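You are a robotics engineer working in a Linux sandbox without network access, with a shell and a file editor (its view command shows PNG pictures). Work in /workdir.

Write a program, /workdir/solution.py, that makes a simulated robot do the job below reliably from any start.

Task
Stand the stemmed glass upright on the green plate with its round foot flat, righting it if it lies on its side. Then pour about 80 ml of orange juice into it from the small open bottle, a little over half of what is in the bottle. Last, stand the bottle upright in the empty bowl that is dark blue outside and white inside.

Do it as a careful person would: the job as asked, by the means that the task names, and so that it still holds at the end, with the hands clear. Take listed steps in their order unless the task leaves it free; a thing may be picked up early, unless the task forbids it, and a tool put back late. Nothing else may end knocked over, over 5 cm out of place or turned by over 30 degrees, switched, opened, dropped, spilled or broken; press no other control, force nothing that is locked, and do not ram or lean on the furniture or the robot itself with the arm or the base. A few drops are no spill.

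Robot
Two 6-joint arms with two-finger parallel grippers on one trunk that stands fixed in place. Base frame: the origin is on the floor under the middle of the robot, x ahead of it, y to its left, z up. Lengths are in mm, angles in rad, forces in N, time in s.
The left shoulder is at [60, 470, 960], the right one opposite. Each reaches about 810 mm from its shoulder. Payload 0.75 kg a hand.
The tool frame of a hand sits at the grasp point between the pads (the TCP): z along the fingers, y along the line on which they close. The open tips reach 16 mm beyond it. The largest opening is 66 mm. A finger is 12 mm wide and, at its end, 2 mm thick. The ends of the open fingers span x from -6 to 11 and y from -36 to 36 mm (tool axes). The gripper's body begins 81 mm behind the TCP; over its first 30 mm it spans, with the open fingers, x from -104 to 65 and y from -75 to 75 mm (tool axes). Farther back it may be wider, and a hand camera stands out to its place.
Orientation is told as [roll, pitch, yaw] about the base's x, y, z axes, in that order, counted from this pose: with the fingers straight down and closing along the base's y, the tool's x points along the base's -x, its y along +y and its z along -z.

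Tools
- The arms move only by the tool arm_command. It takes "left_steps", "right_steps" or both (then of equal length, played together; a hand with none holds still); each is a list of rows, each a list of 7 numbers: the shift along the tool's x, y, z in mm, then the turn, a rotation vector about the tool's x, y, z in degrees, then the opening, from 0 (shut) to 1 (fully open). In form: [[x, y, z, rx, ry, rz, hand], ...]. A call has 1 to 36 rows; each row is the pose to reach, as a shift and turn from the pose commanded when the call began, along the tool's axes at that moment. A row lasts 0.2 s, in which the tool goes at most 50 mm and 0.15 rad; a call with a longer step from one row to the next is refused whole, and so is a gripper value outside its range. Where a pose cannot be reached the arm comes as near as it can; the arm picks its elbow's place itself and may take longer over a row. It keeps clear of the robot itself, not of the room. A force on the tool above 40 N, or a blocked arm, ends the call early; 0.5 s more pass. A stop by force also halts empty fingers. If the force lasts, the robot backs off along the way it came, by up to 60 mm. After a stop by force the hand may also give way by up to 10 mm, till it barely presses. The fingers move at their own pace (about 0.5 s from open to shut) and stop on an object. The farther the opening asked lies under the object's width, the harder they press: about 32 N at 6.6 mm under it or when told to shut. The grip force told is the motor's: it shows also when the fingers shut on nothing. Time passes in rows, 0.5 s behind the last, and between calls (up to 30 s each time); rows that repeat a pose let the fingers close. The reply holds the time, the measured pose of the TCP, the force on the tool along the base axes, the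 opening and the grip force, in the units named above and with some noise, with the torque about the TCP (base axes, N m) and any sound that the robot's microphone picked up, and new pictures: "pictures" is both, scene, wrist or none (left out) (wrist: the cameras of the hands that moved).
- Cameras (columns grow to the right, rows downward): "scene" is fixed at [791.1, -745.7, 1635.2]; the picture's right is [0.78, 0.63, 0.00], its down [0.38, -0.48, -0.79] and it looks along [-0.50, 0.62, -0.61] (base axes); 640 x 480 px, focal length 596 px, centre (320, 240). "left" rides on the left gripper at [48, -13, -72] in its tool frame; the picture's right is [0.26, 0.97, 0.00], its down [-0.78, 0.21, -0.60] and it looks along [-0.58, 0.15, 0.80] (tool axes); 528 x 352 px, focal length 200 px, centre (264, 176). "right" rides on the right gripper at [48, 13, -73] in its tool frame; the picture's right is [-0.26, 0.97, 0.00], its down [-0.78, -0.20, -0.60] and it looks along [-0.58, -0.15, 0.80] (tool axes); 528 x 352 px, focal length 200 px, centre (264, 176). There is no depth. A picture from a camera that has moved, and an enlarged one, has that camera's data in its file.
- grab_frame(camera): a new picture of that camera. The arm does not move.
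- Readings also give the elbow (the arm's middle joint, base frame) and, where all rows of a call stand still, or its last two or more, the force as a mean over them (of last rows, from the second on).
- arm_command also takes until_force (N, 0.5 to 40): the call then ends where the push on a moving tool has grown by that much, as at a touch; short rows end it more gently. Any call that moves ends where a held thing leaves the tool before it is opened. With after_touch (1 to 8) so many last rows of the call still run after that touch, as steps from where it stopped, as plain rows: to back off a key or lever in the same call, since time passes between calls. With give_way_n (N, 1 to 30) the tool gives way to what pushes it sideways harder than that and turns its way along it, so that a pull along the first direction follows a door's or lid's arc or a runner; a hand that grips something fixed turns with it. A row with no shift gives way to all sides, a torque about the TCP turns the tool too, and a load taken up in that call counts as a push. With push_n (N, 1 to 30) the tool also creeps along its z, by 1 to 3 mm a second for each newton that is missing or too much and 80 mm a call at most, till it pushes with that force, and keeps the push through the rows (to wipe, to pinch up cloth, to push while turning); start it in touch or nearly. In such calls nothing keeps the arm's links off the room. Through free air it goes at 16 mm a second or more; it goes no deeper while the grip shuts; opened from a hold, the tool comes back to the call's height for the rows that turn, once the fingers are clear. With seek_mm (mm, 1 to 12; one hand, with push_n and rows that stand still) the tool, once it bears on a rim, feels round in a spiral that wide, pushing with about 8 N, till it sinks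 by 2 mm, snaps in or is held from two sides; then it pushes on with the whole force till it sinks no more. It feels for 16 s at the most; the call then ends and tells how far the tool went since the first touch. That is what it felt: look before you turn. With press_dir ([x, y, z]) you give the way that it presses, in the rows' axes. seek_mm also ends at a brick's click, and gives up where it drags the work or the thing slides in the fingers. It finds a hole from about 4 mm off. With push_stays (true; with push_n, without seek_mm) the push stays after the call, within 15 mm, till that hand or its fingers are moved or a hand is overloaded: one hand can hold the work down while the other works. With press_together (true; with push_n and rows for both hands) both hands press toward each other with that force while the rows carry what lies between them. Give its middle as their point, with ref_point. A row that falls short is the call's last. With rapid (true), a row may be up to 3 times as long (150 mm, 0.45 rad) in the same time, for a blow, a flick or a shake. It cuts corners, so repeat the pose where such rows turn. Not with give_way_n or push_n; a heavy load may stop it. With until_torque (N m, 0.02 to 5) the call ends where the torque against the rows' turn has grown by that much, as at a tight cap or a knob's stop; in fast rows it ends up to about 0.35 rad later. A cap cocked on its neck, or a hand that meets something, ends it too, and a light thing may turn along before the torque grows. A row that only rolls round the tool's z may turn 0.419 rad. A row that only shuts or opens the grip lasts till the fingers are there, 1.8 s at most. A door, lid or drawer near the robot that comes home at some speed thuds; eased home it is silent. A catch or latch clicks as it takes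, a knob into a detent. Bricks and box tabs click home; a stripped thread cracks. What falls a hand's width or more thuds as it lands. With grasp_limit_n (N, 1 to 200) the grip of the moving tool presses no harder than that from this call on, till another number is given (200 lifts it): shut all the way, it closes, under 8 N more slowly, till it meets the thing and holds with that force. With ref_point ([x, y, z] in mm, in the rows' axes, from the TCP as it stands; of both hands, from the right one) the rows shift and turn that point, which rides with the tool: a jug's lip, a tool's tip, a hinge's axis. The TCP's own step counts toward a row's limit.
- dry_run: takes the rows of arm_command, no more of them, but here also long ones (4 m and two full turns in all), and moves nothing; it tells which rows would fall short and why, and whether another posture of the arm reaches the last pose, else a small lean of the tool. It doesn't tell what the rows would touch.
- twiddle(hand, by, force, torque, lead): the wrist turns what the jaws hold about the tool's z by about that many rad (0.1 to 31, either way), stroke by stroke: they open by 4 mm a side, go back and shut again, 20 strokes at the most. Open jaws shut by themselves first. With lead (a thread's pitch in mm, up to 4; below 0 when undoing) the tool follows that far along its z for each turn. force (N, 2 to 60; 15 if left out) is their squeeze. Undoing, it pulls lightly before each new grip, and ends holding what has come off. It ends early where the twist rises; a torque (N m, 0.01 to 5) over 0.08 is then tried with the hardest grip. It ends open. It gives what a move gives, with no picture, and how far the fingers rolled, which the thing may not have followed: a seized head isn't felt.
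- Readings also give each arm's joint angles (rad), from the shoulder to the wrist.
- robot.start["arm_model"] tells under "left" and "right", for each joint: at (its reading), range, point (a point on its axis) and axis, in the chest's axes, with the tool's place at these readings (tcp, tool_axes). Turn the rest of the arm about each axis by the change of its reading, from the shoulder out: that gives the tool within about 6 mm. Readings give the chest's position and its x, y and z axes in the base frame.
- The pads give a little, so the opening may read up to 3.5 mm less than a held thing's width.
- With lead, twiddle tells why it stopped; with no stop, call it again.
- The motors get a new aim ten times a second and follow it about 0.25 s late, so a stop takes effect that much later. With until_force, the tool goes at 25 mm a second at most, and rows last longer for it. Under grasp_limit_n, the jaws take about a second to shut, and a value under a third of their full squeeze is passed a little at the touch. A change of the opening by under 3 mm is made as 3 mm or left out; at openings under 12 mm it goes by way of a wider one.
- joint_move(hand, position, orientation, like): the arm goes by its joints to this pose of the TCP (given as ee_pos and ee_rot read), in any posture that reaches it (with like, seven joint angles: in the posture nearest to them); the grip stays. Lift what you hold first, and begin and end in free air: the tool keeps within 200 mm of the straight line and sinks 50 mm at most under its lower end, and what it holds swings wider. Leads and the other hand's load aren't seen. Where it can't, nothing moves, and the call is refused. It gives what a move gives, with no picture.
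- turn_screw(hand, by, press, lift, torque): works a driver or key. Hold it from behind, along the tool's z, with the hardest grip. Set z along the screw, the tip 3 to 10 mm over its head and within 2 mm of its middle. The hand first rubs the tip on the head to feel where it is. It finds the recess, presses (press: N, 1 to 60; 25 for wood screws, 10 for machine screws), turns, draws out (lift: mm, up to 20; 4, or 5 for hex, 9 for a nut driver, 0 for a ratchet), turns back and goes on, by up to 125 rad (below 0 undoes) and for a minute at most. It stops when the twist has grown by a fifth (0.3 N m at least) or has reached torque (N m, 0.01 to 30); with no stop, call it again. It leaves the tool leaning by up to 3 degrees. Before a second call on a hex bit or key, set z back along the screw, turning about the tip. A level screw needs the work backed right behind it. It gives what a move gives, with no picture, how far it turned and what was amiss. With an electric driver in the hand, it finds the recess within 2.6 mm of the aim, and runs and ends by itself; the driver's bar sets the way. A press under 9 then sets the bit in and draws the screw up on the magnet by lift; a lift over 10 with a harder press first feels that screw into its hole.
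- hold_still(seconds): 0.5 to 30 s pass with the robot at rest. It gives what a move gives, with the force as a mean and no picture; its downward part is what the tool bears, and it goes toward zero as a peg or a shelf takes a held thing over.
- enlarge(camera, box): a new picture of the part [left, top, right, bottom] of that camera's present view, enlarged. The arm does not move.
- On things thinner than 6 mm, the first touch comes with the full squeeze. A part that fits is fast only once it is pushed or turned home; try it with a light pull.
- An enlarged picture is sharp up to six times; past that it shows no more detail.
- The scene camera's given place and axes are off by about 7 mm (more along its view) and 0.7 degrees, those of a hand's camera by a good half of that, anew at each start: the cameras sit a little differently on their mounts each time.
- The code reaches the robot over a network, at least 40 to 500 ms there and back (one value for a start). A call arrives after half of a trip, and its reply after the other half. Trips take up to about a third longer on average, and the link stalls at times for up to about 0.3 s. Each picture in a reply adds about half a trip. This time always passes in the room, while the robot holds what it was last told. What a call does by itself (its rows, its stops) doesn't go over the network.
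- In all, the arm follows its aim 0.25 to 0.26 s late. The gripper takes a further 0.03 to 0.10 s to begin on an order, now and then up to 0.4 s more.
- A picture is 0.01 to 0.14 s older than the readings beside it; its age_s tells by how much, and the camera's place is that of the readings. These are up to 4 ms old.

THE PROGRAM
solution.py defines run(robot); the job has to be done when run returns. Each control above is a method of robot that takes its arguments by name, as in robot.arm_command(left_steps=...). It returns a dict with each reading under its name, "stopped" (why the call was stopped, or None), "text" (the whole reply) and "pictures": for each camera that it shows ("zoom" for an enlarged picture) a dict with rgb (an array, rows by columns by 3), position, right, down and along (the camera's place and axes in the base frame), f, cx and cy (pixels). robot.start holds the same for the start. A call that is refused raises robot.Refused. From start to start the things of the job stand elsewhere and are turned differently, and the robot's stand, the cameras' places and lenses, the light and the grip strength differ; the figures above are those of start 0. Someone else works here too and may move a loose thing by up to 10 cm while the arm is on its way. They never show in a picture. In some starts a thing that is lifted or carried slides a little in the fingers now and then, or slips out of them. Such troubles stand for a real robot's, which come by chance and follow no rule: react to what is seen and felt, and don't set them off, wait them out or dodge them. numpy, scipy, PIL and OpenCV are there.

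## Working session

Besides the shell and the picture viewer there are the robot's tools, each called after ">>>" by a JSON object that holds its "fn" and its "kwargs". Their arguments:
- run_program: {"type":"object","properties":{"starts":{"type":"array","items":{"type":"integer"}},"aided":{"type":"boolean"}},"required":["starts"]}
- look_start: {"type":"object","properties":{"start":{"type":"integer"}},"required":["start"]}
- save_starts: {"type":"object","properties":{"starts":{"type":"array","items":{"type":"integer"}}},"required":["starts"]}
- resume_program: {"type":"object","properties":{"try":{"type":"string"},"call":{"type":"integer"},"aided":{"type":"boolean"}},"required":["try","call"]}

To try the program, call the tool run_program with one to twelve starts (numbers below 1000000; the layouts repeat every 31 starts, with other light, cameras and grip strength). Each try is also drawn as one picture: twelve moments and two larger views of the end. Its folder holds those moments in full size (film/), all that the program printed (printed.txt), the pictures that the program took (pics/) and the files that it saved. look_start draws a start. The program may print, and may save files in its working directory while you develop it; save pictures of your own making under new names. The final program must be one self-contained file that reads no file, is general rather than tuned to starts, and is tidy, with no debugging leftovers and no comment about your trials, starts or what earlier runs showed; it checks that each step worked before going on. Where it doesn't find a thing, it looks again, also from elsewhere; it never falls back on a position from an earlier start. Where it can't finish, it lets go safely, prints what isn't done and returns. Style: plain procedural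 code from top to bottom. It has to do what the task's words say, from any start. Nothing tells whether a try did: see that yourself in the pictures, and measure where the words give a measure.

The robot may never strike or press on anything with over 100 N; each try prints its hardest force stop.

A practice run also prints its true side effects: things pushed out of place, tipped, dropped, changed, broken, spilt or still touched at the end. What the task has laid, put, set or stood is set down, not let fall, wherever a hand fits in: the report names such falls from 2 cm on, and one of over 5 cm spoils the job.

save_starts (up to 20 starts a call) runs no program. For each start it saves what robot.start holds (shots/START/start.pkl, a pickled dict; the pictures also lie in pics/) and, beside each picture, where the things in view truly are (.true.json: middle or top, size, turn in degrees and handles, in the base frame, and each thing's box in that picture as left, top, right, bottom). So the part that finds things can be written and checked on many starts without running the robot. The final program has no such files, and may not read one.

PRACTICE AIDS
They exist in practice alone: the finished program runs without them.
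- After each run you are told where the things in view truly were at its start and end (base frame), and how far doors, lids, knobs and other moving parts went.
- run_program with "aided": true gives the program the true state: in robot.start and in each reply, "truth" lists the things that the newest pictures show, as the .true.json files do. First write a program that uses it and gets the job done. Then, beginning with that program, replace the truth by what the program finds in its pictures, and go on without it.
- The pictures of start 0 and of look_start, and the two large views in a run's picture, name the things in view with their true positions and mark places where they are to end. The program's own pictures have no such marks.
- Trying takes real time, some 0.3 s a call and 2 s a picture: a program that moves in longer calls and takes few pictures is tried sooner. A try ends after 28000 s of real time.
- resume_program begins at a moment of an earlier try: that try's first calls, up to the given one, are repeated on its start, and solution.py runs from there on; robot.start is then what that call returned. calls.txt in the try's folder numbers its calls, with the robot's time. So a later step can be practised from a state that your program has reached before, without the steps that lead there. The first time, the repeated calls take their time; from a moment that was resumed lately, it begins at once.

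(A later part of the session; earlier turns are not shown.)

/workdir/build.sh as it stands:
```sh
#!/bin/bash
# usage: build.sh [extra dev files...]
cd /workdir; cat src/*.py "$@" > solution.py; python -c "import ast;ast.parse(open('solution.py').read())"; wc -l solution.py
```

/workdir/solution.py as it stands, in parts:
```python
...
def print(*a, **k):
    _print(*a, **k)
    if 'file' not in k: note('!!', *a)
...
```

>>> {"fn": "run_program", "kwargs": {"starts": [3,12], "aided": true}}

```text
start 3: the program ran to its end; ended at 112 s after 91 calls; force stops 0; side effects: none; picture: runs/049_start3/film.png
truly, at the start (base frame, mm): coupe glass middle [522.0, -370.0, 952.0], turned -138.0 degrees; side plate middle [551.0, -269.0, 910.0], turned -167.0 degrees; juice bottle middle [531.0, 203.0, 964.0], turned 96.0 degrees; cereal bowl middle [556.0, -11.0, 934.0], turned 72.0 degrees; lid middle [530.0, -530.0, 1007.0], turned -90.0 degrees; tea tin middle [530.0, -530.0, 956.0], turned -90.0 degrees
truly, at the end (base frame, mm): coupe glass middle [522.0, -370.0, 952.0], turned -138.0 degrees; side plate middle [551.0, -269.0, 910.0], turned -167.0 degrees; juice bottle middle [536.0, 198.0, 964.0], turned 97.0 degrees; cereal bowl middle [556.0, -11.0, 934.0], turned 72.0 degrees; lid middle [530.0, -530.0, 1007.0], turned -90.0 degrees
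truly, parts that move: spray rocker turns from 12 (shut) to 0 (open) degrees: 0 at the start, 0 to 0 on the way, 0 at the end; toaster browning dial turns from 0 (shut) to 250 (open) degrees: 100 at the start, 100 to 100 on the way, 100 at the end; spray head slides from 0 (shut) to 150 (open) mm: -0 at the start, -0 to -0 on the way, -0 at the end; pause button slides from 3 (shut) to 0 (open) mm: -0 at the start, -0 to -0 on the way, -0 at the end
While pouring the juice: the left arm did not get through: stopped in row 2 (left hand): the force on the tool changed by as much as was asked; the commanded pose now lies on the row's line, as far along as the tool got.
KeyError: 'end of test'

start 12: the program ran to its end; ended at 115 s after 85 calls; force stops 0; side effects: none; picture: runs/049_start12/film.png
truly, at the start (base frame, mm): coupe glass middle [534.0, -363.0, 952.0], turned -60.0 degrees; side plate middle [505.0, -264.0, 910.0], turned -8.0 degrees; juice bottle middle [511.0, 200.0, 964.0], turned -79.0 degrees; cereal bowl middle [565.0, 60.0, 934.0], turned -90.0 degrees; lid middle [530.0, -530.0, 1007.0], turned -90.0 degrees; tea tin middle [530.0, -530.0, 956.0], turned -90.0 degrees
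truly, at the end (base frame, mm): coupe glass middle [534.0, -363.0, 952.0], turned -60.0 degrees; side plate middle [505.0, -264.0, 910.0], turned -8.0 degrees; juice bottle middle [515.0, 193.0, 964.0], turned -80.0 degrees; cereal bowl middle [565.0, 60.0, 934.0], turned -90.0 degrees; lid middle [530.0, -530.0, 1007.0], turned -90.0 degrees
truly, parts that move: toaster browning dial turns from 0 (shut) to 250 (open) degrees: 100 at the start, 100 to 100 on the way, 100 at the end; spray rocker turns from 12 (shut) to 0 (open) degrees: 0 at the start, 0 to 0 on the way, 0 at the end; spray head slides from 0 (shut) to 150 (open) mm: -0 at the start, -0 to -0 on the way, -0 at the end
While pouring the juice: the left arm did not get through: stopped in row 2 (left hand): the force on the tool changed by as much as was asked; the commanded pose now lies on the row's line, as far along as the tool got.
KeyError: 'end of test'
```

```bash
cd /workdir && for s in 3 12; do echo == $s; grep -E "INJECT|touch |ABOVE|DOWN|!!" runs/049_start$s/dbg.txt | cut -c1-110;  grep -B4 DOWN runs/049_start$s/dbg.txt | cut -c1-125; done
```

```text
== 3
INJECT real stop
   ABOVE v8 juice bottle [537.0, 196.0, 1013.0] tilt 1 plate [551.0, -269.0, 910.0] tilt 0 bowl [556.0, -11.0,
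   DOWN v9 juice bottle [538.0, 198.0, 966.0] tilt 1 plate [551.0, -269.0, 910.0] tilt 0 bowl [556.0, -11.0, 9
   touch 2.4 aim [ -0.6  -1.7 -11.9]
!! While pouring the juice: the left arm did not get through: stopped in row 2 (left hand): the force on the t
   ABOVE v16 juice bottle [537.0, 195.0, 992.0] tilt 2 plate [551.0, -269.0, 910.0] tilt 0 bowl [556.0, -11.0,
   DOWN v17 juice bottle [536.0, 198.0, 964.0] tilt 1 plate [551.0, -269.0, 910.0] tilt 0 bowl [556.0, -11.0, 
   touch 0.0 aim [ 0.4 -0.2  4.5]
!! KeyError: 'end of test'
#39 43.9 touch_down<touch_down l at [532.8 190.2 995.4] err [ 1.   1.5 11.8] [-1.3 -1.6  0.2] F [ 4. -2.  5.] w 47.4 24.9 q4,
#40 44.9 touch_down<touch_down l at [532.4 190.2 993.5] err [ 0.6  1.5 12.9] [-1.3 -1.6  0.2] F [ 3. -2.  4.] w 47.4 24.7 q4,
#41 45.9 touch_down<touch_down l at [532.8 190.  989.5] err [ 1.   1.3 11.9] [-1.3 -1.6  0.2] F [ 3. -2.  6.] w 47.4 25.5 q4,
#42 46.9 touch_down<touch_down l at [532.4 190.4 986.5] err [ 0.6  1.7 11.9] [-1.3 -1.6  0.2] F [ 4. -4.  5.] w 47.4 24.8 q4,
   DOWN v9 juice bottle [538.0, 198.0, 966.0] tilt 1 plate [551.0, -269.0, 910.0] tilt 0 bowl [556.0, -11.0, 934.0] tilt 0
--
#84 101.8 touch_down<touch_down l at [532.9 190.  987.7] err [-0.2  0.4 -9.9] [0.5 1.2 0.3] F [ 6. -4.  5.] w 47.4 24.6 q4,5 
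#85 102.8 touch_down<touch_down l at [532.5 190.  986. ] err [-0.6  0.4 -8.6] [0.4 1.1 0.3] F [ 5. -5.  5.] w 47.4 24.7 q4,5 
#86 103.8 touch_down<touch_down l at [532.5 190.1 984.2] err [-0.6  0.5 -7.4] [0.3 1.2 0.3] F [ 5. -3.  5.] w 47.4 25.0 q4,5 
#87 104.8 touch_down<touch_down l at [532.7 189.8 984.1] err [-0.4  0.2 -4.5] [0.5 0.8 0.1] F [ 6. -5.  7.] w 47.4 24.8 q4,5 
   DOWN v17 juice bottle [536.0, 198.0, 964.0] tilt 1 plate [551.0, -269.0, 910.0] tilt 0 bowl [556.0, -11.0, 934.0] tilt 0
== 12
INJECT real stop
   ABOVE v8 juice bottle [514.0, 194.0, 994.0] tilt 1 plate [505.0, -264.0, 910.0] tilt 0 bowl [565.0, 60.0, 9
   DOWN v9 juice bottle [516.0, 192.0, 964.0] tilt 0 plate [505.0, -264.0, 910.0] tilt 0 bowl [565.0, 60.0, 93
   touch 23.1 aim [ -2.8   1.8 -17.6]
!! While pouring the juice: the left arm did not get through: stopped in row 2 (left hand): the force on the t
   ABOVE v16 juice bottle [515.0, 192.0, 991.0] tilt 1 plate [505.0, -264.0, 910.0] tilt 0 bowl [565.0, 60.0, 
   DOWN v17 juice bottle [514.0, 194.0, 964.0] tilt 1 plate [505.0, -264.0, 910.0] tilt 0 bowl [565.0, 60.0, 9
   touch 0.2 aim [ 0.5 -0.3  3.3]
!! KeyError: 'end of test'
#33 41.6 touch_down<touch_down l at [ 514.8  188.1 1006.9] err [ 1.1 -0.4  9.4] [-0.2 -0.8 -0.1] F [ 3. -3.  8.] w 48.2 27.9 
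#34 42.7 touch_down<touch_down l at [ 515.3  187.8 1006.8] err [ 1.6 -0.7 12.3] [-0.1 -1.1 -0.3] F [ 6. -7. 12.] w 48.2 28.2 
#35 43.8 touch_down<touch_down l at [ 516.2  186.7 1005.8] err [ 2.5 -1.8 14.3] [-0.3 -1.4 -0.6] F [ 8. -9. 16.] w 48.2 27.9 
#36 45.0 touch_down<touch_down l at [ 516.5  186.7 1006.1] err [ 2.8 -1.8 17.6] [-0.4 -1.7 -0.7] F [ 7. -9. 17.] w 48.2 28.3 
   DOWN v9 juice bottle [516.0, 192.0, 964.0] tilt 0 plate [505.0, -264.0, 910.0] tilt 0 bowl [565.0, 60.0, 934.0] tilt 0
--
#78 104.4 touch_down<touch_down l at [512.7 189.2 985.6] err [-1.5  0.7 -9.6] [0.6 1.2 0.1] F [ 4. -4.  4.] w 47.5 27.9 q4,5 
#79 105.5 touch_down<touch_down l at [513.  189.1 984.9] err [-1.2  0.6 -7.3] [0.4 1.1 0.2] F [ 4. -4.  4.] w 47.5 27.8 q4,5 
#80 106.6 touch_down<touch_down l at [513.1 189.  983.4] err [-1.1  0.5 -5.8] [0.3 0.9 0.1] F [ 3. -3.  6.] w 47.5 28.0 q4,5 
#81 107.7 touch_down<touch_down l at [513.7 188.8 982.9] err [-0.5  0.3 -3.3] [ 0.3  0.6 -0. ] F [ 6. -6. 10.] w 47.5 28.2 q4
   DOWN v17 juice bottle [514.0, 194.0, 964.0] tilt 1 plate [505.0, -264.0, 910.0] tilt 0 bowl [565.0, 60.0, 934.0] tilt 0
```

```bash
cd /workdir && ./build.sh && cp solution.py dev/final_050.py && grep -nE "open\(|pickle|truth|note\(|/workdir|sleep" solution.py; awk 'length>130' solution.py | wc -l; python - <<'EOF'
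import random
random.seed(8)
used=set(range(39))|{46,509,1234,4321,500001,500102,612345,700007,812003,900010,632803,259535,753554,364259,807810,701422,957423,854878,751651,662405,805939,582926,834989,81907,492752,774326,265804,37459,147946,673368,595807,329008,962905,153315,401130,661284,49128,73651,834330,544420,95696,371509,592048}
r=[k for k in range(31) if k!=15]; random.shuffle(r)
s=[31*random.randrange(100,32000)+k for k in r]
assert not used&set(s)
print(s[:12],r[:12]);print(s[12:24],r[12:24]);print(s[24:],r[24:])
EOF
```

```text
1351 solution.py
0
[484924, 919403, 928644, 388176, 740579, 118635, 676523, 265539, 101791, 830183, 67186, 395573] [22, 5, 8, 25, 20, 29, 10, 24, 18, 3, 9, 13]
[633070, 845758, 386281, 112544, 674374, 62090, 346885, 241228, 705342, 90516, 508526, 920763] [19, 16, 21, 14, 0, 28, 26, 17, 30, 27, 2, 1]
[663113, 528060, 918720, 214315, 593816, 824266] [23, 6, 4, 12, 11, 7]
```

>>> {"fn": "run_program", "kwargs": {"starts": [484924,919403,928644,388176,740579,118635,676523,265539,101791,830183,67186,395573]}}

```text
start 484924: the program ran to its end; ended at 368 s after 212 calls; force stops 0; side effects: none; picture: runs/050_start484924/film.png
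truly, at the start (base frame, mm): coupe glass middle [417.0, -382.0, 948.0], turned -160.0 degrees; side plate middle [448.0, -170.0, 910.0], turned -87.0 degrees; juice bottle middle [347.0, 163.0, 964.0], turned -85.0 degrees; cereal bowl middle [467.0, 106.0, 934.0], turned -94.0 degrees; lid middle [430.0, -530.0, 1007.0], turned -90.0 degrees; tea tin middle [430.0, -530.0, 956.0], turned -90.0 degrees; bottle cap middle [520.0, 240.0, 908.0], turned -90.0 degrees; tea towel middle [433.0, 770.0, 903.0], its own corners [[319.0, 603.0, 901.0], [324.0, 605.0, 903.0], [323.0, 612.0, 904.0], [323.0, 616.0, 906.0]], 27% lying open; slice of bread middle [666.0, 507.0, 926.0]; slice of bread middle [664.0, 510.0, 913.0]; bread plate middle [665.0, 510.0, 910.0], turned -90.0 degrees
truly, at the end (base frame, mm): coupe glass middle [450.0, -171.0, 983.0], turned -159.0 degrees; side plate middle [448.0, -170.0, 910.0], turned -87.0 degrees; juice bottle middle [465.0, 102.0, 972.0], turned -40.0 degrees; cereal bowl middle [467.0, 104.0, 934.0], turned -91.0 degrees; lid middle [430.0, -530.0, 1007.0], turned -90.0 degrees; bottle cap middle [520.0, 240.0, 908.0], turned -90.0 degrees; tea tin middle [430.0, -530.0, 956.0], turned -90.0 degrees
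truly, parts that move: spray head slides from 0 (shut) to 150 (open) mm: -0 at the start, -0 to -0 on the way, -0 at the end; spray rocker turns from 12 (shut) to 0 (open) degrees: 0 at the start, 0 to 0 on the way, 0 at the end
Done: the glass stands on the plate with about 81 ml in it, the bottle in the bowl.

start 919403: the program ran to its end; ended at 422 s after 224 calls; force stops 0; side effects: none; picture: runs/050_start919403/film.png
truly, at the start (base frame, mm): coupe glass middle [481.0, -444.0, 948.0], turned -44.0 degrees; side plate middle [514.0, -257.0, 910.0], turned 53.0 degrees; juice bottle middle [374.0, 174.0, 964.0], turned -93.0 degrees; cereal bowl middle [515.0, 10.0, 934.0], turned -90.0 degrees; lid middle [480.0, -580.0, 1007.0], turned -90.0 degrees; tea tin middle [480.0, -580.0, 956.0], turned -90.0 degrees; tea towel middle [483.0, 720.0, 903.0], its own corners [[369.0, 553.0, 901.0], [374.0, 555.0, 903.0], [373.0, 562.0, 904.0], [373.0, 566.0, 906.0]], 27% lying open
truly, at the end (base frame, mm): coupe glass middle [518.0, -258.0, 983.0], turned -143.0 degrees; side plate middle [514.0, -257.0, 910.0], turned 53.0 degrees; juice bottle middle [519.0, 10.0, 972.0], turned -138.0 degrees; cereal bowl middle [516.0, 10.0, 934.0], turned -91.0 degrees; lid middle [480.0, -580.0, 1007.0], turned -90.0 degrees; bottle cap middle [570.0, 190.0, 908.0], turned -90.0 degrees
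truly, parts that move: spray rocker turns from 12 (shut) to 0 (open) degrees: 0 at the start, 0 to 0 on the way, 0 at the end; spray head slides from 0 (shut) to 150 (open) mm: -0 at the start, -0 to -0 on the way, -0 at the end; pause button slides from 3 (shut) to 0 (open) mm: -0 at the start, -0 to -0 on the way, -0 at the end; strainer knob slides from 0 (shut) to 4 (open) mm: 0 at the start, 0 to 0 on the way, 0 at the end
Done: the glass stands on the plate with about 81 ml in it, the bottle in the bowl.

start 928644: the program ran to its end; ended at 403 s after 231 calls; force stops 0; side effects: none; picture: runs/050_start928644/film.png
truly, at the start (base frame, mm): coupe glass middle [467.0, -332.0, 948.0], turned -160.0 degrees; side plate middle [459.0, -132.0, 910.0], turned 110.0 degrees; juice bottle middle [430.0, 276.0, 964.0], turned -36.0 degrees; cereal bowl middle [515.0, 110.0, 934.0], turned -90.0 degrees; lid middle [480.0, -480.0, 1007.0], turned -90.0 degrees; tea tin middle [480.0, -480.0, 956.0], turned -90.0 degrees; bottle cap middle [570.0, 290.0, 908.0], turned -90.0 degrees
truly, at the end (base frame, mm): coupe glass middle [461.0, -133.0, 983.0], turned -155.0 degrees; side plate middle [459.0, -132.0, 910.0], turned 110.0 degrees; juice bottle middle [516.0, 107.0, 972.0], turned -38.0 degrees; cereal bowl middle [515.0, 110.0, 934.0], turned -90.0 degrees; lid middle [480.0, -480.0, 1007.0], turned -90.0 degrees; bottle cap middle [570.0, 290.0, 908.0], turned -90.0 degrees
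truly, parts that move: spray rocker turns from 12 (shut) to 0 (open) degrees: 0 at the start, 0 to 0 on the way, 0 at the end; spray head slides from 0 (shut) to 150 (open) mm: -0 at the start, -0 to -0 on the way, -0 at the end; strainer knob slides from 0 (shut) to 4 (open) mm: 0 at the start, 0 to 0 on the way, 0 at the end
Done: the glass stands on the plate with about 82 ml in it, the bottle in the bowl.

start 388176: the program ran to its end; ended at 466 s after 276 calls; force stops 0; side effects: none; picture: runs/050_start388176/film.png
truly, at the start (base frame, mm): coupe glass middle [517.0, -382.0, 948.0], turned -160.0 degrees; side plate middle [491.0, -184.0, 910.0], turned 74.0 degrees; juice bottle middle [556.0, 222.0, 964.0], turned 92.0 degrees; cereal bowl middle [565.0, 60.0, 934.0], turned -90.0 degrees; lid middle [530.0, -530.0, 1007.0], turned -90.0 degrees; tea tin middle [530.0, -530.0, 956.0], turned -90.0 degrees
truly, at the end (base frame, mm): coupe glass middle [492.0, -184.0, 983.0], turned -160.0 degrees; side plate middle [491.0, -184.0, 910.0], turned 74.0 degrees; juice bottle middle [566.0, 57.0, 972.0], turned 50.0 degrees; cereal bowl middle [565.0, 59.0, 934.0], turned -88.0 degrees; lid middle [530.0, -530.0, 1007.0], turned -90.0 degrees
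truly, parts that move: spray rocker turns from 12 (shut) to 0 (open) degrees: 0 at the start, 0 to 0 on the way, 0 at the end; spray head slides from 0 (shut) to 150 (open) mm: -0 at the start, -0 to -0 on the way, -0 at the end; toaster browning dial turns from 0 (shut) to 250 (open) degrees: 100 at the start, 100 to 100 on the way, 100 at the end; top drawer slides from 0 (shut) to 475 (open) mm: 0 at the start, 0 to 0 on the way, 0 at the end; strainer knob slides from 0 (shut) to 4 (open) mm: 0 at the start, 0 to 0 on the way, 0 at the end
While standing the glass on the plate: the glass has pivoted too far in the fingers.
Done: the glass stands on the plate with about 78 ml in it, the bottle in the bowl.

start 740579: the program ran to its end; ended at 333 s after 197 calls; force stops 0; side effects: none; picture: runs/050_start740579/film.png
truly, at the start (base frame, mm): coupe glass middle [421.0, -356.0, 951.0], turned -143.0 degrees; side plate middle [453.0, -261.0, 910.0], turned -72.0 degrees; juice bottle middle [348.0, 168.0, 964.0], turned -5.0 degrees; cereal bowl middle [508.0, 119.0, 934.0], turned -91.0 degrees; lid middle [430.0, -530.0, 1007.0], turned -90.0 degrees; tea tin middle [430.0, -530.0, 956.0], turned -90.0 degrees; bottle cap middle [520.0, 240.0, 908.0], turned -90.0 degrees; tea towel middle [433.0, 770.0, 903.0], its own corners [[319.0, 603.0, 901.0], [324.0, 605.0, 903.0], [323.0, 612.0, 904.0], [323.0, 616.0, 906.0]], 27% lying open; slice of bread middle [666.0, 507.0, 926.0]; slice of bread middle [664.0, 510.0, 913.0]; bread plate middle [665.0, 510.0, 910.0], turned -90.0 degrees
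truly, at the end (base frame, mm): coupe glass middle [455.0, -263.0, 983.0], turned -169.0 degrees; side plate middle [453.0, -261.0, 910.0], turned -72.0 degrees; juice bottle middle [510.0, 117.0, 972.0], turned -36.0 degrees; cereal bowl middle [508.0, 119.0, 934.0], turned -91.0 degrees; lid middle [430.0, -530.0, 1007.0], turned -90.0 degrees; bottle cap middle [520.0, 240.0, 908.0], turned -90.0 degrees; tea tin middle [430.0, -530.0, 956.0], turned -90.0 degrees
truly, parts that move: spray head slides from 0 (shut) to 150 (open) mm: -0 at the start, -0 to -0 on the way, -0 at the end; toaster browning dial turns from 0 (shut) to 250 (open) degrees: 100 at the start, 100 to 100 on the way, 100 at the end
Done: the glass stands on the plate with about 83 ml in it, the bottle in the bowl.

start 118635: the program ran to its end; ended at 421 s after 229 calls; force stops 0; side effects: none; picture: runs/050_start118635/film.png
truly, at the start (base frame, mm): coupe glass middle [477.0, -335.0, 948.0], turned -132.0 degrees; side plate middle [480.0, -149.0, 910.0], turned -91.0 degrees; juice bottle middle [463.0, 266.0, 964.0], turned 61.0 degrees; cereal bowl middle [538.0, 96.0, 934.0], turned 105.0 degrees; lid middle [480.0, -480.0, 1007.0], turned -90.0 degrees; tea tin middle [480.0, -480.0, 956.0], turned -90.0 degrees; bottle cap middle [570.0, 290.0, 908.0], turned -90.0 degrees
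truly, at the end (base frame, mm): coupe glass middle [481.0, -150.0, 983.0], turned -152.0 degrees; side plate middle [480.0, -149.0, 910.0], turned -91.0 degrees; juice bottle middle [536.0, 93.0, 972.0], turned 51.0 degrees; cereal bowl middle [538.0, 96.0, 934.0], turned 105.0 degrees; lid middle [480.0, -480.0, 1007.0], turned -90.0 degrees; tea tin middle [480.0, -480.0, 956.0], turned -90.0 degrees; bottle cap middle [570.0, 290.0, 908.0], turned -90.0 degrees
truly, parts that move: spray rocker turns from 12 (shut) to 0 (open) degrees: 0 at the start, 0 to 0 on the way, 0 at the end; spray head slides from 0 (shut) to 150 (open) mm: -0 at the start, -0 to -0 on the way, -0 at the end; toaster browning dial turns from 0 (shut) to 250 (open) degrees: 100 at the start, 100 to 100 on the way, 100 at the end; top drawer slides from 0 (shut) to 475 (open) mm: 0 at the start, 0 to 0 on the way, 0 at the end; strainer knob slides from 0 (shut) to 4 (open) mm: 0 at the start, 0 to 0 on the way, 0 at the end
Done: the glass stands on the plate with about 81 ml in it, the bottle in the bowl.

start 676523: the program ran to its end; ended at 433 s after 253 calls; force stops 0; side effects: none; picture: runs/050_start676523/film.png
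truly, at the start (base frame, mm): coupe glass middle [534.0, -397.0, 957.0], turned -60.0 degrees; side plate middle [555.0, -237.0, 910.0], turned 23.0 degrees; juice bottle middle [497.0, 263.0, 964.0], turned 151.0 degrees; cereal bowl middle [528.0, 86.0, 934.0], turned 113.0 degrees; lid middle [530.0, -530.0, 1007.0], turned -90.0 degrees; tea tin middle [530.0, -530.0, 956.0], turned -90.0 degrees
truly, at the end (base frame, mm): coupe glass middle [559.0, -239.0, 983.0], turned -133.0 degrees; side plate middle [555.0, -237.0, 910.0], turned 23.0 degrees; juice bottle middle [531.0, 89.0, 972.0], turned 140.0 degrees; cereal bowl middle [528.0, 86.0, 934.0], turned 113.0 degrees; lid middle [530.0, -530.0, 1007.0], turned -90.0 degrees
truly, parts that move: spray rocker turns from 12 (shut) to 0 (open) degrees: 0 at the start, 0 to 0 on the way, 0 at the end; spray head slides from 0 (shut) to 150 (open) mm: -0 at the start, -0 to -0 on the way, -0 at the end; top drawer slides from 0 (shut) to 475 (open) mm: 0 at the start, 0 to 0 on the way, 0 at the end; toaster browning dial turns from 0 (shut) to 250 (open) degrees: 100 at the start, 100 to 100 on the way, 100 at the end
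Done: the glass stands on the plate with about 78 ml in it, the bottle in the bowl.

start 265539: the program ran to its end; ended at 458 s after 281 calls; force stops 0; side effects: none; picture: runs/050_start265539/film.png
truly, at the start (base frame, mm): coupe glass middle [524.0, -362.0, 952.0], turned -116.0 degrees; side plate middle [522.0, -250.0, 910.0], turned 133.0 degrees; juice bottle middle [478.0, 195.0, 964.0], turned -38.0 degrees; cereal bowl middle [478.0, -11.0, 934.0], turned -6.0 degrees; lid middle [530.0, -530.0, 1007.0], turned -90.0 degrees; tea tin middle [530.0, -530.0, 956.0], turned -90.0 degrees
truly, at the end (base frame, mm): coupe glass middle [523.0, -253.0, 983.0], turned -146.0 degrees; side plate middle [522.0, -250.0, 910.0], turned 133.0 degrees; juice bottle middle [481.0, -9.0, 972.0], turned -46.0 degrees; cereal bowl middle [478.0, -11.0, 934.0], turned -6.0 degrees; lid middle [530.0, -530.0, 1007.0], turned -90.0 degrees
truly, parts that move: spray rocker turns from 12 (shut) to 0 (open) degrees: 0 at the start, 0 to 0 on the way, 0 at the end; spray head slides from 0 (shut) to 150 (open) mm: -0 at the start, -0 to -0 on the way, -0 at the end
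Done: the glass stands on the plate with about 84 ml in it, the bottle in the bowl.

start 101791: the program ran to its end; ended at 366 s after 199 calls; force stops 0; side effects: none; picture: runs/050_start101791/film.png
truly, at the start (base frame, mm): coupe glass middle [471.0, -340.0, 957.0], turned -132.0 degrees; side plate middle [466.0, -172.0, 910.0], turned -43.0 degrees; juice bottle middle [467.0, 286.0, 964.0], turned 166.0 degrees; cereal bowl middle [534.0, 147.0, 934.0], turned -171.0 degrees; lid middle [480.0, -480.0, 1007.0], turned -90.0 degrees; tea tin middle [480.0, -480.0, 956.0], turned -90.0 degrees; bottle cap middle [570.0, 290.0, 908.0], turned -90.0 degrees
truly, at the end (base frame, mm): coupe glass middle [468.0, -172.0, 983.0], turned -156.0 degrees; side plate middle [466.0, -172.0, 910.0], turned -43.0 degrees; juice bottle middle [532.0, 144.0, 972.0], turned 144.0 degrees; cereal bowl middle [534.0, 147.0, 934.0], turned -171.0 degrees; lid middle [480.0, -480.0, 1007.0], turned -90.0 degrees; tea tin middle [480.0, -480.0, 956.0], turned -90.0 degrees; bottle cap middle [570.0, 290.0, 908.0], turned -90.0 degrees
truly, parts that move: spray rocker turns from 12 (shut) to 0 (open) degrees: 0 at the start, 0 to 0 on the way, 0 at the end; spray head slides from 0 (shut) to 150 (open) mm: -0 at the start, -0 to -0 on the way, -0 at the end; toaster browning dial turns from 0 (shut) to 250 (open) degrees: 100 at the start, 100 to 100 on the way, 100 at the end; top drawer slides from 0 (shut) to 475 (open) mm: 0 at the start, 0 to 0 on the way, 0 at the end
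Done: the glass stands on the plate with about 79 ml in it, the bottle in the bowl.

start 830183: the program ran to its end; ended at 407 s after 252 calls; force stops 0; side effects: none; picture: runs/050_start830183/film.png
truly, at the start (base frame, mm): coupe glass middle [522.0, -370.0, 952.0], turned -138.0 degrees; side plate middle [551.0, -269.0, 910.0], turned -167.0 degrees; juice bottle middle [531.0, 203.0, 964.0], turned 96.0 degrees; cereal bowl middle [556.0, -11.0, 934.0], turned 72.0 degrees; lid middle [530.0, -530.0, 1007.0], turned -90.0 degrees; tea tin middle [530.0, -530.0, 956.0], turned -90.0 degrees
truly, at the end (base frame, mm): coupe glass middle [554.0, -272.0, 983.0], turned -167.0 degrees; side plate middle [551.0, -269.0, 910.0], turned -167.0 degrees; juice bottle middle [558.0, -9.0, 972.0], turned 51.0 degrees; cereal bowl middle [556.0, -11.0, 934.0], turned 72.0 degrees; lid middle [530.0, -530.0, 1007.0], turned -90.0 degrees
truly, parts that move: spray rocker turns from 12 (shut) to 0 (open) degrees: 0 at the start, 0 to 0 on the way, 0 at the end; spray head slides from 0 (shut) to 150 (open) mm: -0 at the start, -0 to -0 on the way, -0 at the end; toaster browning dial turns from 0 (shut) to 250 (open) degrees: 100 at the start, 100 to 100 on the way, 100 at the end; strainer knob slides from 0 (shut) to 4 (open) mm: 0 at the start, 0 to 0 on the way, 0 at the end
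While pouring the juice: the fingers did not close on the bottle as they should.
Done: the glass stands on the plate with about 81 ml in it, the bottle in the bowl.

start 67186: the program ran to its end; ended at 413 s after 226 calls; force stops 0; side effects: none; picture: runs/050_start67186/film.png
truly, at the start (base frame, mm): coupe glass middle [417.0, -382.0, 948.0], turned -160.0 degrees; side plate middle [427.0, -177.0, 910.0], turned -41.0 degrees; juice bottle middle [347.0, 209.0, 964.0], turned 22.0 degrees; cereal bowl middle [485.0, 81.0, 934.0], turned 173.0 degrees; lid middle [430.0, -530.0, 1007.0], turned -90.0 degrees; tea tin middle [430.0, -530.0, 956.0], turned -90.0 degrees; bottle cap middle [520.0, 240.0, 908.0], turned -90.0 degrees; tea towel middle [433.0, 770.0, 903.0], its own corners [[319.0, 603.0, 901.0], [324.0, 605.0, 903.0], [323.0, 612.0, 904.0], [323.0, 616.0, 906.0]], 27% lying open; slice of bread middle [666.0, 507.0, 926.0]; slice of bread middle [664.0, 510.0, 913.0]; bread plate middle [665.0, 510.0, 910.0], turned -90.0 degrees; sponge middle [675.0, -439.0, 914.0]
truly, at the end (base frame, mm): coupe glass middle [429.0, -177.0, 983.0], turned -158.0 degrees; side plate middle [427.0, -177.0, 910.0], turned -41.0 degrees; juice bottle middle [487.0, 81.0, 972.0], turned 49.0 degrees; cereal bowl middle [485.0, 81.0, 934.0], turned 173.0 degrees; lid middle [430.0, -530.0, 1007.0], turned -90.0 degrees; bottle cap middle [520.0, 240.0, 908.0], turned -90.0 degrees; tea tin middle [430.0, -530.0, 956.0], turned -90.0 degrees
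truly, parts that move: spray rocker turns from 12 (shut) to 0 (open) degrees: 0 at the start, 0 to 0 on the way, 0 at the end; pause button slides from 3 (shut) to 0 (open) mm: -0 at the start, -0 to -0 on the way, -0 at the end; spray head slides from 0 (shut) to 150 (open) mm: -0 at the start, -0 to -0 on the way, -0 at the end
Done: the glass stands on the plate with about 78 ml in it, the bottle in the bowl.

start 395573: the program ran to its end; ended at 540 s after 270 calls; force stops 0; side effects: none; picture: runs/050_start395573/film.png
truly, at the start (base frame, mm): coupe glass middle [429.0, -367.0, 952.0], turned -114.0 degrees; side plate middle [442.0, -256.0, 910.0], turned 21.0 degrees; juice bottle middle [366.0, 193.0, 964.0], turned 140.0 degrees; cereal bowl middle [410.0, -39.0, 934.0], turned -179.0 degrees; lid middle [430.0, -530.0, 1007.0], turned -90.0 degrees; tea tin middle [430.0, -530.0, 956.0], turned -90.0 degrees; tea towel middle [433.0, 770.0, 903.0], its own corners [[319.0, 603.0, 901.0], [324.0, 605.0, 903.0], [323.0, 612.0, 904.0], [323.0, 616.0, 906.0]], 27% lying open; slice of bread middle [666.0, 507.0, 926.0]; slice of bread middle [664.0, 510.0, 913.0]; bread plate middle [665.0, 510.0, 910.0], turned -90.0 degrees
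truly, at the end (base frame, mm): coupe glass middle [444.0, -259.0, 983.0], turned -158.0 degrees; side plate middle [442.0, -256.0, 910.0], turned 21.0 degrees; juice bottle middle [410.0, -39.0, 972.0], turned 128.0 degrees; cereal bowl middle [410.0, -39.0, 934.0], turned -179.0 degrees; lid middle [430.0, -530.0, 1007.0], turned -90.0 degrees; tea tin middle [430.0, -530.0, 956.0], turned -90.0 degrees; bottle cap middle [520.0, 240.0, 908.0], turned -90.0 degrees
truly, parts that move: spray rocker turns from 12 (shut) to 0 (open) degrees: 0 at the start, 0 to 0 on the way, 0 at the end; pause button slides from 3 (shut) to 0 (open) mm: -0 at the start, -0 to -0 on the way, -0 at the end; spray head slides from 0 (shut) to 150 (open) mm: -0 at the start, -0 to -0 on the way, -0 at the end
While standing the bottle in the bowl: the left arm did not get through: out of reach.
While standing the bottle in the bowl: the left arm did not get through: out of reach.
Done: the glass stands on the plate with about 78 ml in it, the bottle in the bowl.
```

```bash
cd /workdir && python - <<'EOF'
import glob,cv2,numpy as np
ims=[]
for d in sorted(glob.glob('runs/050_*')):
    im=cv2.imread(d+'/film.png')[600:1000,53:587][130:400,60:480].copy()
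    cv2.putText(im,d[14:],(4,16),0,.55,(0,255,255),2); ims.append(im)
cv2.imwrite('dev/v.png',np.vstack([np.hstack(ims[i:i+3]) for i in range(0,12,3)]))
EOF
ls runs/050_start395573 runs/050_start395573/film; tail -90 runs/050_start395573/calls.txt | cut -c1-220
```

```text
runs/050_start395573:
calls.txt
film
film.png
pics
printed.txt
solution.py

runs/050_start395573/film:
00_0s.png
01_24s.png
02_51s.png
03_81s.png
04_105s.png
05_132s.png
06_166s.png
07_209s.png
08_266s.png
09_356s.png
10_443s.png
11_540s.png
181 382.4 s hold_still
182 382.7 s enlarge
183 385.0 s arm_command
184 386.2 s arm_command
185 387.8 s hold_still
186 388.2 s enlarge
187 391.1 s arm_command
188 392.5 s arm_command
189 394.4 s arm_command
190 396.3 s arm_command
191 399.5 s arm_command
192 401.4 s joint_move
193 403.5 s joint_move
194 406.1 s joint_move
195 409.5 s hold_still
196 409.9 s enlarge
197 410.5 s enlarge
198 413.3 s arm_command
199 414.9 s hold_still
200 415.3 s enlarge
201 416.4 s enlarge
202 418.9 s arm_command
203 420.8 s hold_still
204 422.8 s arm_command
205 426.3 s arm_command
206 429.4 s joint_move
207 431.1 s arm_command
208 433.6 s joint_move
209 434.0 s enlarge
210 437.0 s joint_move
211 440.0 s joint_move
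212 443.4 s hold_still
213 443.8 s enlarge
214 444.5 s enlarge
215 447.7 s arm_command
216 449.0 s arm_command
217 450.6 s hold_still
218 451.1 s enlarge
219 452.2 s enlarge
220 454.9 s arm_command
221 456.4 s arm_command
222 457.9 s arm_command
223 459.5 s hold_still
224 459.8 s enlarge
225 461.0 s enlarge
226 463.4 s arm_command
227 465.3 s hold_still
228 467.1 s arm_command
229 470.6 s arm_command
230 474.2 s joint_move
231 477.0 s joint_move
232 477.4 s enlarge
233 480.5 s joint_move
234 483.2 s joint_move
235 486.6 s hold_still
236 486.9 s enlarge
237 487.6 s enlarge
238 490.1 s arm_command
239 491.5 s arm_command
240 493.1 s hold_still
241 493.5 s enlarge
242 494.5 s enlarge
243 497.5 s arm_command
244 498.8 s arm_command
245 500.4 s hold_still
246 500.7 s enlarge
247 501.4 s enlarge
248 504.3 s arm_command
249 505.8 s arm_command
250 507.1 s arm_command
251 508.4 s arm_command
252 509.6 s arm_command
253 510.9 s arm_command
254 512.1 s arm_command
255 513.5 s arm_command
256 514.8 s arm_command
257 516.1 s arm_command
258 517.5 s arm_command
259 519.0 s arm_command
260 520.3 s arm_command
261 521.6 s arm_command
262 523.0 s arm_command
263 524.2 s arm_command
264 526.1 s arm_command
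265 529.6 s arm_command
266 531.9 s joint_move
267 535.3 s hold_still
268 535.7 s enlarge
269 536.8 s enlarge
270 540.3 s joint_move
```

View /workdir/dev/v.png

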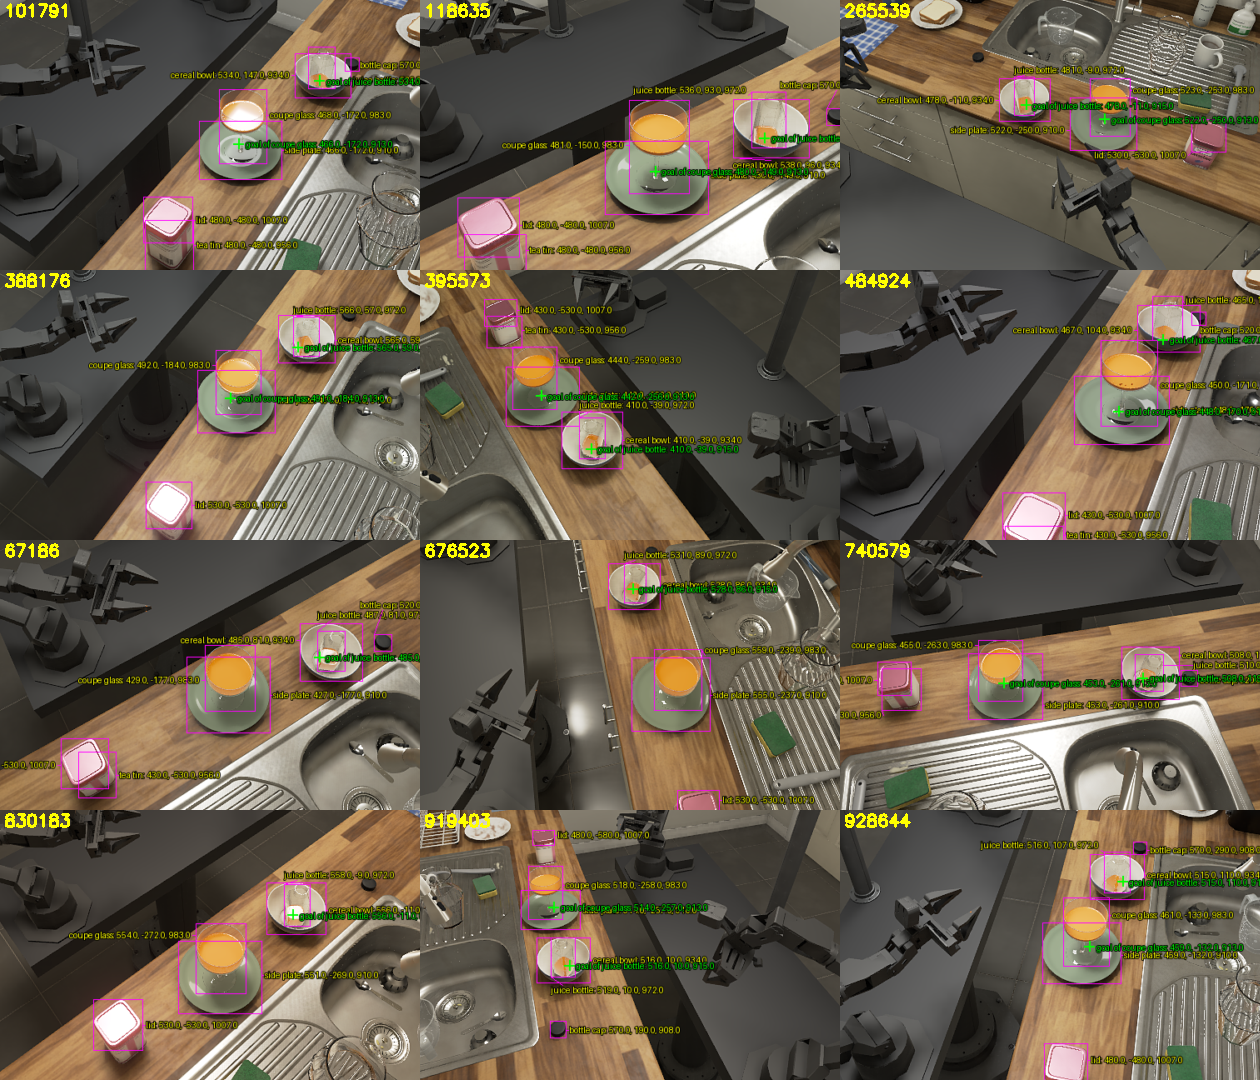

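View /workdir/runs/050_start395573/film.png

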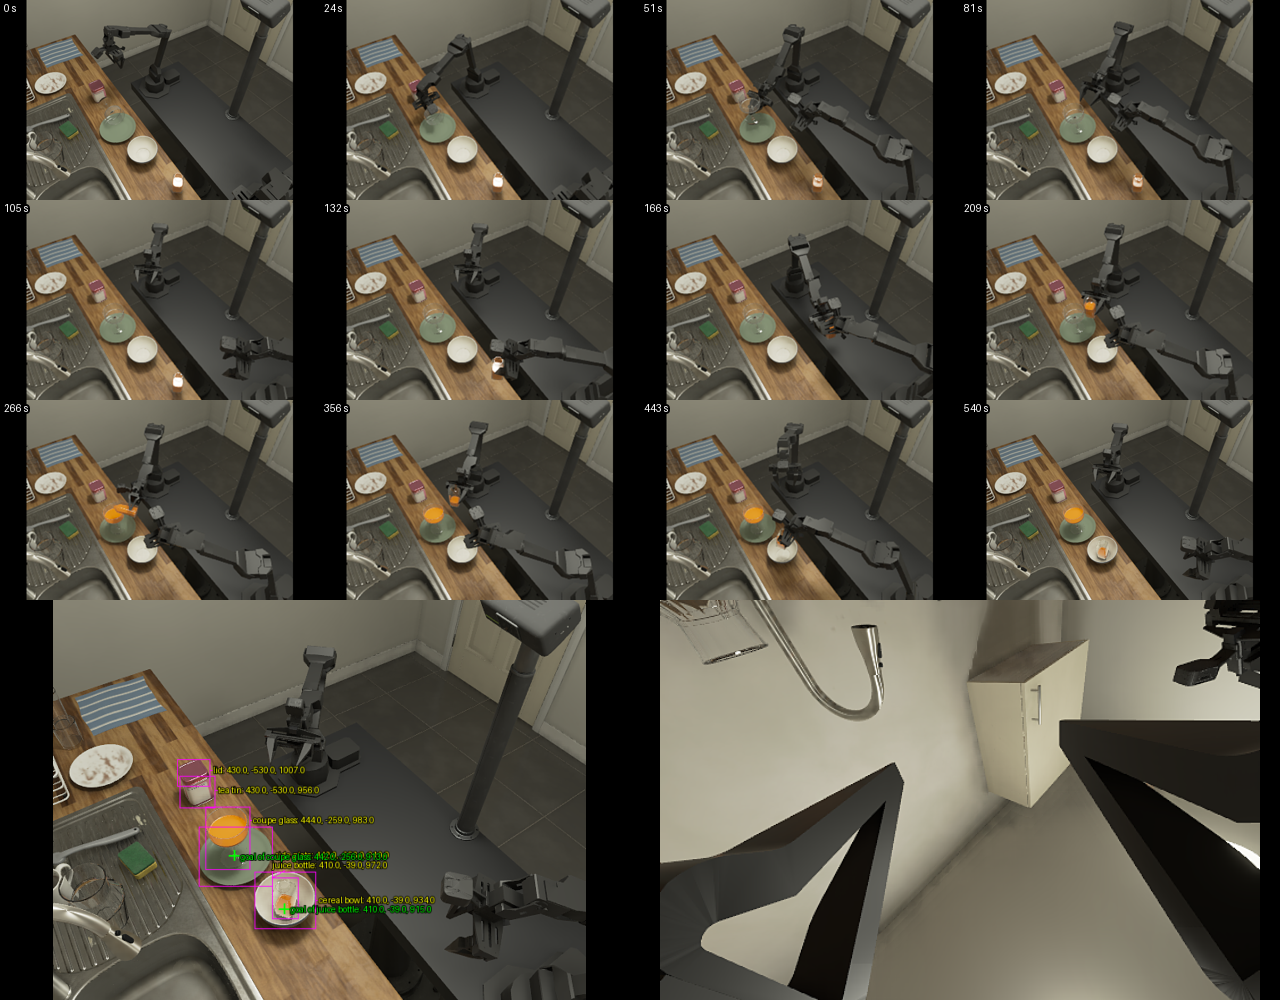

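```bash
cd /workdir && ./build.sh dev/tail.py; sed -n 45,110p runs/050_start830183/calls.txt | tr '\n' ';' | cut -c1-2000; ls runs/050_start830183/pics | head -80 | tr '\n' ' '
```

```text
1493 solution.py
45 65.9 s arm_command;46 68.8 s arm_command;47 70.5 s joint_move;48 73.5 s hold_still;49 73.7 s enlarge;50 74.3 s enlarge;51 76.8 s joint_move;52 76.8 s enlarge;53 77.0 s enlarge;54 79.7 s joint_move;55 82.8 s hold_still;56 82.8 s enlarge;57 85.1 s arm_command;58 86.3 s hold_still;59 86.4 s enlarge;60 88.5 s arm_command;61 89.7 s hold_still;62 89.8 s enlarge;63 92.6 s arm_command;64 93.6 s arm_command;65 95.1 s arm_command;66 98.3 s arm_command;67 100.4 s joint_move;68 102.0 s joint_move;69 105.1 s hold_still;70 105.2 s enlarge;71 107.3 s arm_command;72 108.2 s arm_command;73 109.5 s hold_still;74 109.5 s enlarge;75 111.6 s arm_command;76 112.5 s arm_command;77 113.8 s hold_still;78 113.8 s enlarge;79 116.0 s arm_command;80 117.2 s arm_command;81 118.5 s hold_still;82 118.5 s enlarge;83 120.6 s arm_command;84 121.8 s arm_command;85 123.0 s hold_still;86 123.1 s enlarge;87 125.7 s arm_command;88 127.3 s arm_command;89 128.8 s hold_still;90 130.4 s arm_command;91 133.6 s arm_command;92 135.5 s joint_move;93 136.7 s arm_command;94 138.2 s joint_move;95 139.6 s joint_move;96 141.2 s joint_move;97 144.3 s hold_still;98 144.3 s enlarge;99 146.5 s arm_command;100 147.4 s arm_command;101 148.7 s hold_still;102 148.7 s enlarge;103 150.6 s arm_command;104 151.6 s arm_command;105 152.8 s hold_still;106 152.9 s enlarge;107 154.7 s arm_command;108 155.9 s arm_command;109 157.1 s hold_still;110 157.2 s enlarge;
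000_left.json 000_left.png 000_right.json 000_right.png 000_scene.json 000_scene.png 001_zoom.json 001_zoom.png 002_zoom.json 002_zoom.png 006_zoom.json 006_zoom.png 010_zoom.json 010_zoom.png 015_zoom.json 015_zoom.png 024_zoom.json 024_zoom.png 030_zoom.json 030_zoom.png 034_zoom.json 034_zoom.png 035_zoom.json 035_zoom.png 040_zoom.json 040_zoom.png 041_zoom.json 041_zoom.png 045_zoom.json 045_zoom.png 046_zoom.json 046_zoom.png 060_zoom.json 060_zoom.png 061_zoom.json 061_zoom.png 064_zoom.json 064_zoom.png 065_zoom.json 065_zoom.png 069_zoom.json 069_zoom.png 073_zoom.json 073_zoom.png 076_zoom.json 076_zoom.png 087_zoom.json 087_zoom.png 091_zoom.json 091_zoom.png 096_zoom.json 096_zoom.png 101_zoom.json 101_zoom.png 105_zoom.json 105_zoom.png 120_zoom.json 120_zoom.png 125_zoom.json 125_zoom.png 129_zoom.json 129_zoom.png 134_zoom.json 134_zoom.png 142_zoom.json 142_zoom.png 147_zoom.json 147_zoom.png 148_zoom.json 148_zoom.png 149_zoom.json 149_zoom.png 150_zoom.json 150_zoom.png 154_zoom.json 154_zoom.png 155_zoom.json 155_zoom.png 157_zoom.json 157_zoom.png 
```

>>> {"fn": "run_program", "kwargs": {"starts": [395573,830183]}}

```text
start 395573: the program ran to its end; ended at 519 s after 264 calls; force stops 0; side effects: none; picture: runs/051_start395573/film.png
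truly, at the start (base frame, mm): coupe glass middle [429.0, -367.0, 952.0], turned -114.0 degrees; side plate middle [442.0, -256.0, 910.0], turned 21.0 degrees; juice bottle middle [366.0, 193.0, 964.0], turned 140.0 degrees; cereal bowl middle [410.0, -39.0, 934.0], turned -179.0 degrees; lid middle [430.0, -530.0, 1007.0], turned -90.0 degrees; tea tin middle [430.0, -530.0, 956.0], turned -90.0 degrees; tea towel middle [433.0, 770.0, 903.0], its own corners [[319.0, 603.0, 901.0], [324.0, 605.0, 903.0], [323.0, 612.0, 904.0], [323.0, 616.0, 906.0]], 27% lying open; slice of bread middle [666.0, 507.0, 926.0]; slice of bread middle [664.0, 510.0, 913.0]; bread plate middle [665.0, 510.0, 910.0], turned -90.0 degrees
truly, at the end (base frame, mm): coupe glass middle [445.0, -256.0, 983.0], turned -158.0 degrees; side plate middle [442.0, -256.0, 910.0], turned 21.0 degrees; juice bottle middle [411.0, -41.0, 972.0], turned 124.0 degrees; cereal bowl middle [410.0, -39.0, 934.0], turned -179.0 degrees; lid middle [430.0, -530.0, 1007.0], turned -90.0 degrees; tea tin middle [430.0, -530.0, 956.0], turned -90.0 degrees; bottle cap middle [520.0, 240.0, 908.0], turned -90.0 degrees
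truly, parts that move: spray rocker turns from 12 (shut) to 0 (open) degrees: 0 at the start, 0 to 0 on the way, 0 at the end; pause button slides from 3 (shut) to 0 (open) mm: -0 at the start, -0 to -0 on the way, -0 at the end; spray head slides from 0 (shut) to 150 (open) mm: -0 at the start, -0 to -0 on the way, -0 at the end
Done: the glass stands on the plate with about 81 ml in it, the bottle in the bowl.

start 830183: the program ran to its end; ended at 524 s after 339 calls; force stops 0; side effects: none; picture: runs/051_start830183/film.png
truly, at the start (base frame, mm): coupe glass middle [522.0, -370.0, 952.0], turned -138.0 degrees; side plate middle [551.0, -269.0, 910.0], turned -167.0 degrees; juice bottle middle [531.0, 203.0, 964.0], turned 96.0 degrees; cereal bowl middle [556.0, -11.0, 934.0], turned 72.0 degrees; lid middle [530.0, -530.0, 1007.0], turned -90.0 degrees; tea tin middle [530.0, -530.0, 956.0], turned -90.0 degrees
truly, at the end (base frame, mm): coupe glass middle [552.0, -263.0, 983.0], turned -168.0 degrees; side plate middle [551.0, -269.0, 910.0], turned -167.0 degrees; juice bottle middle [556.0, -14.0, 972.0], turned 47.0 degrees; cereal bowl middle [556.0, -11.0, 934.0], turned 72.0 degrees; lid middle [530.0, -530.0, 1007.0], turned -90.0 degrees
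truly, parts that move: spray rocker turns from 12 (shut) to 0 (open) degrees: 0 at the start, 0 to 0 on the way, 0 at the end; spray head slides from 0 (shut) to 150 (open) mm: -0 at the start, -0 to -0 on the way, -0 at the end; toaster browning dial turns from 0 (shut) to 250 (open) degrees: 100 at the start, 100 to 100 on the way, 100 at the end; pause button slides from 3 (shut) to 0 (open) mm: -0 at the start, -0 to -0 on the way, -0 at the end; strainer knob slides from 0 (shut) to 4 (open) mm: 0 at the start, 0 to 0 on the way, 0 at the end
While standing the bottle in the bowl: the bottle is not where it was.
While standing the bottle in the bowl: the bottle is not where it was.
While standing the bottle in the bowl: the bottle is not where it was.
Done: the glass stands on the plate with about 84 ml in it, the bottle in the bowl.
```

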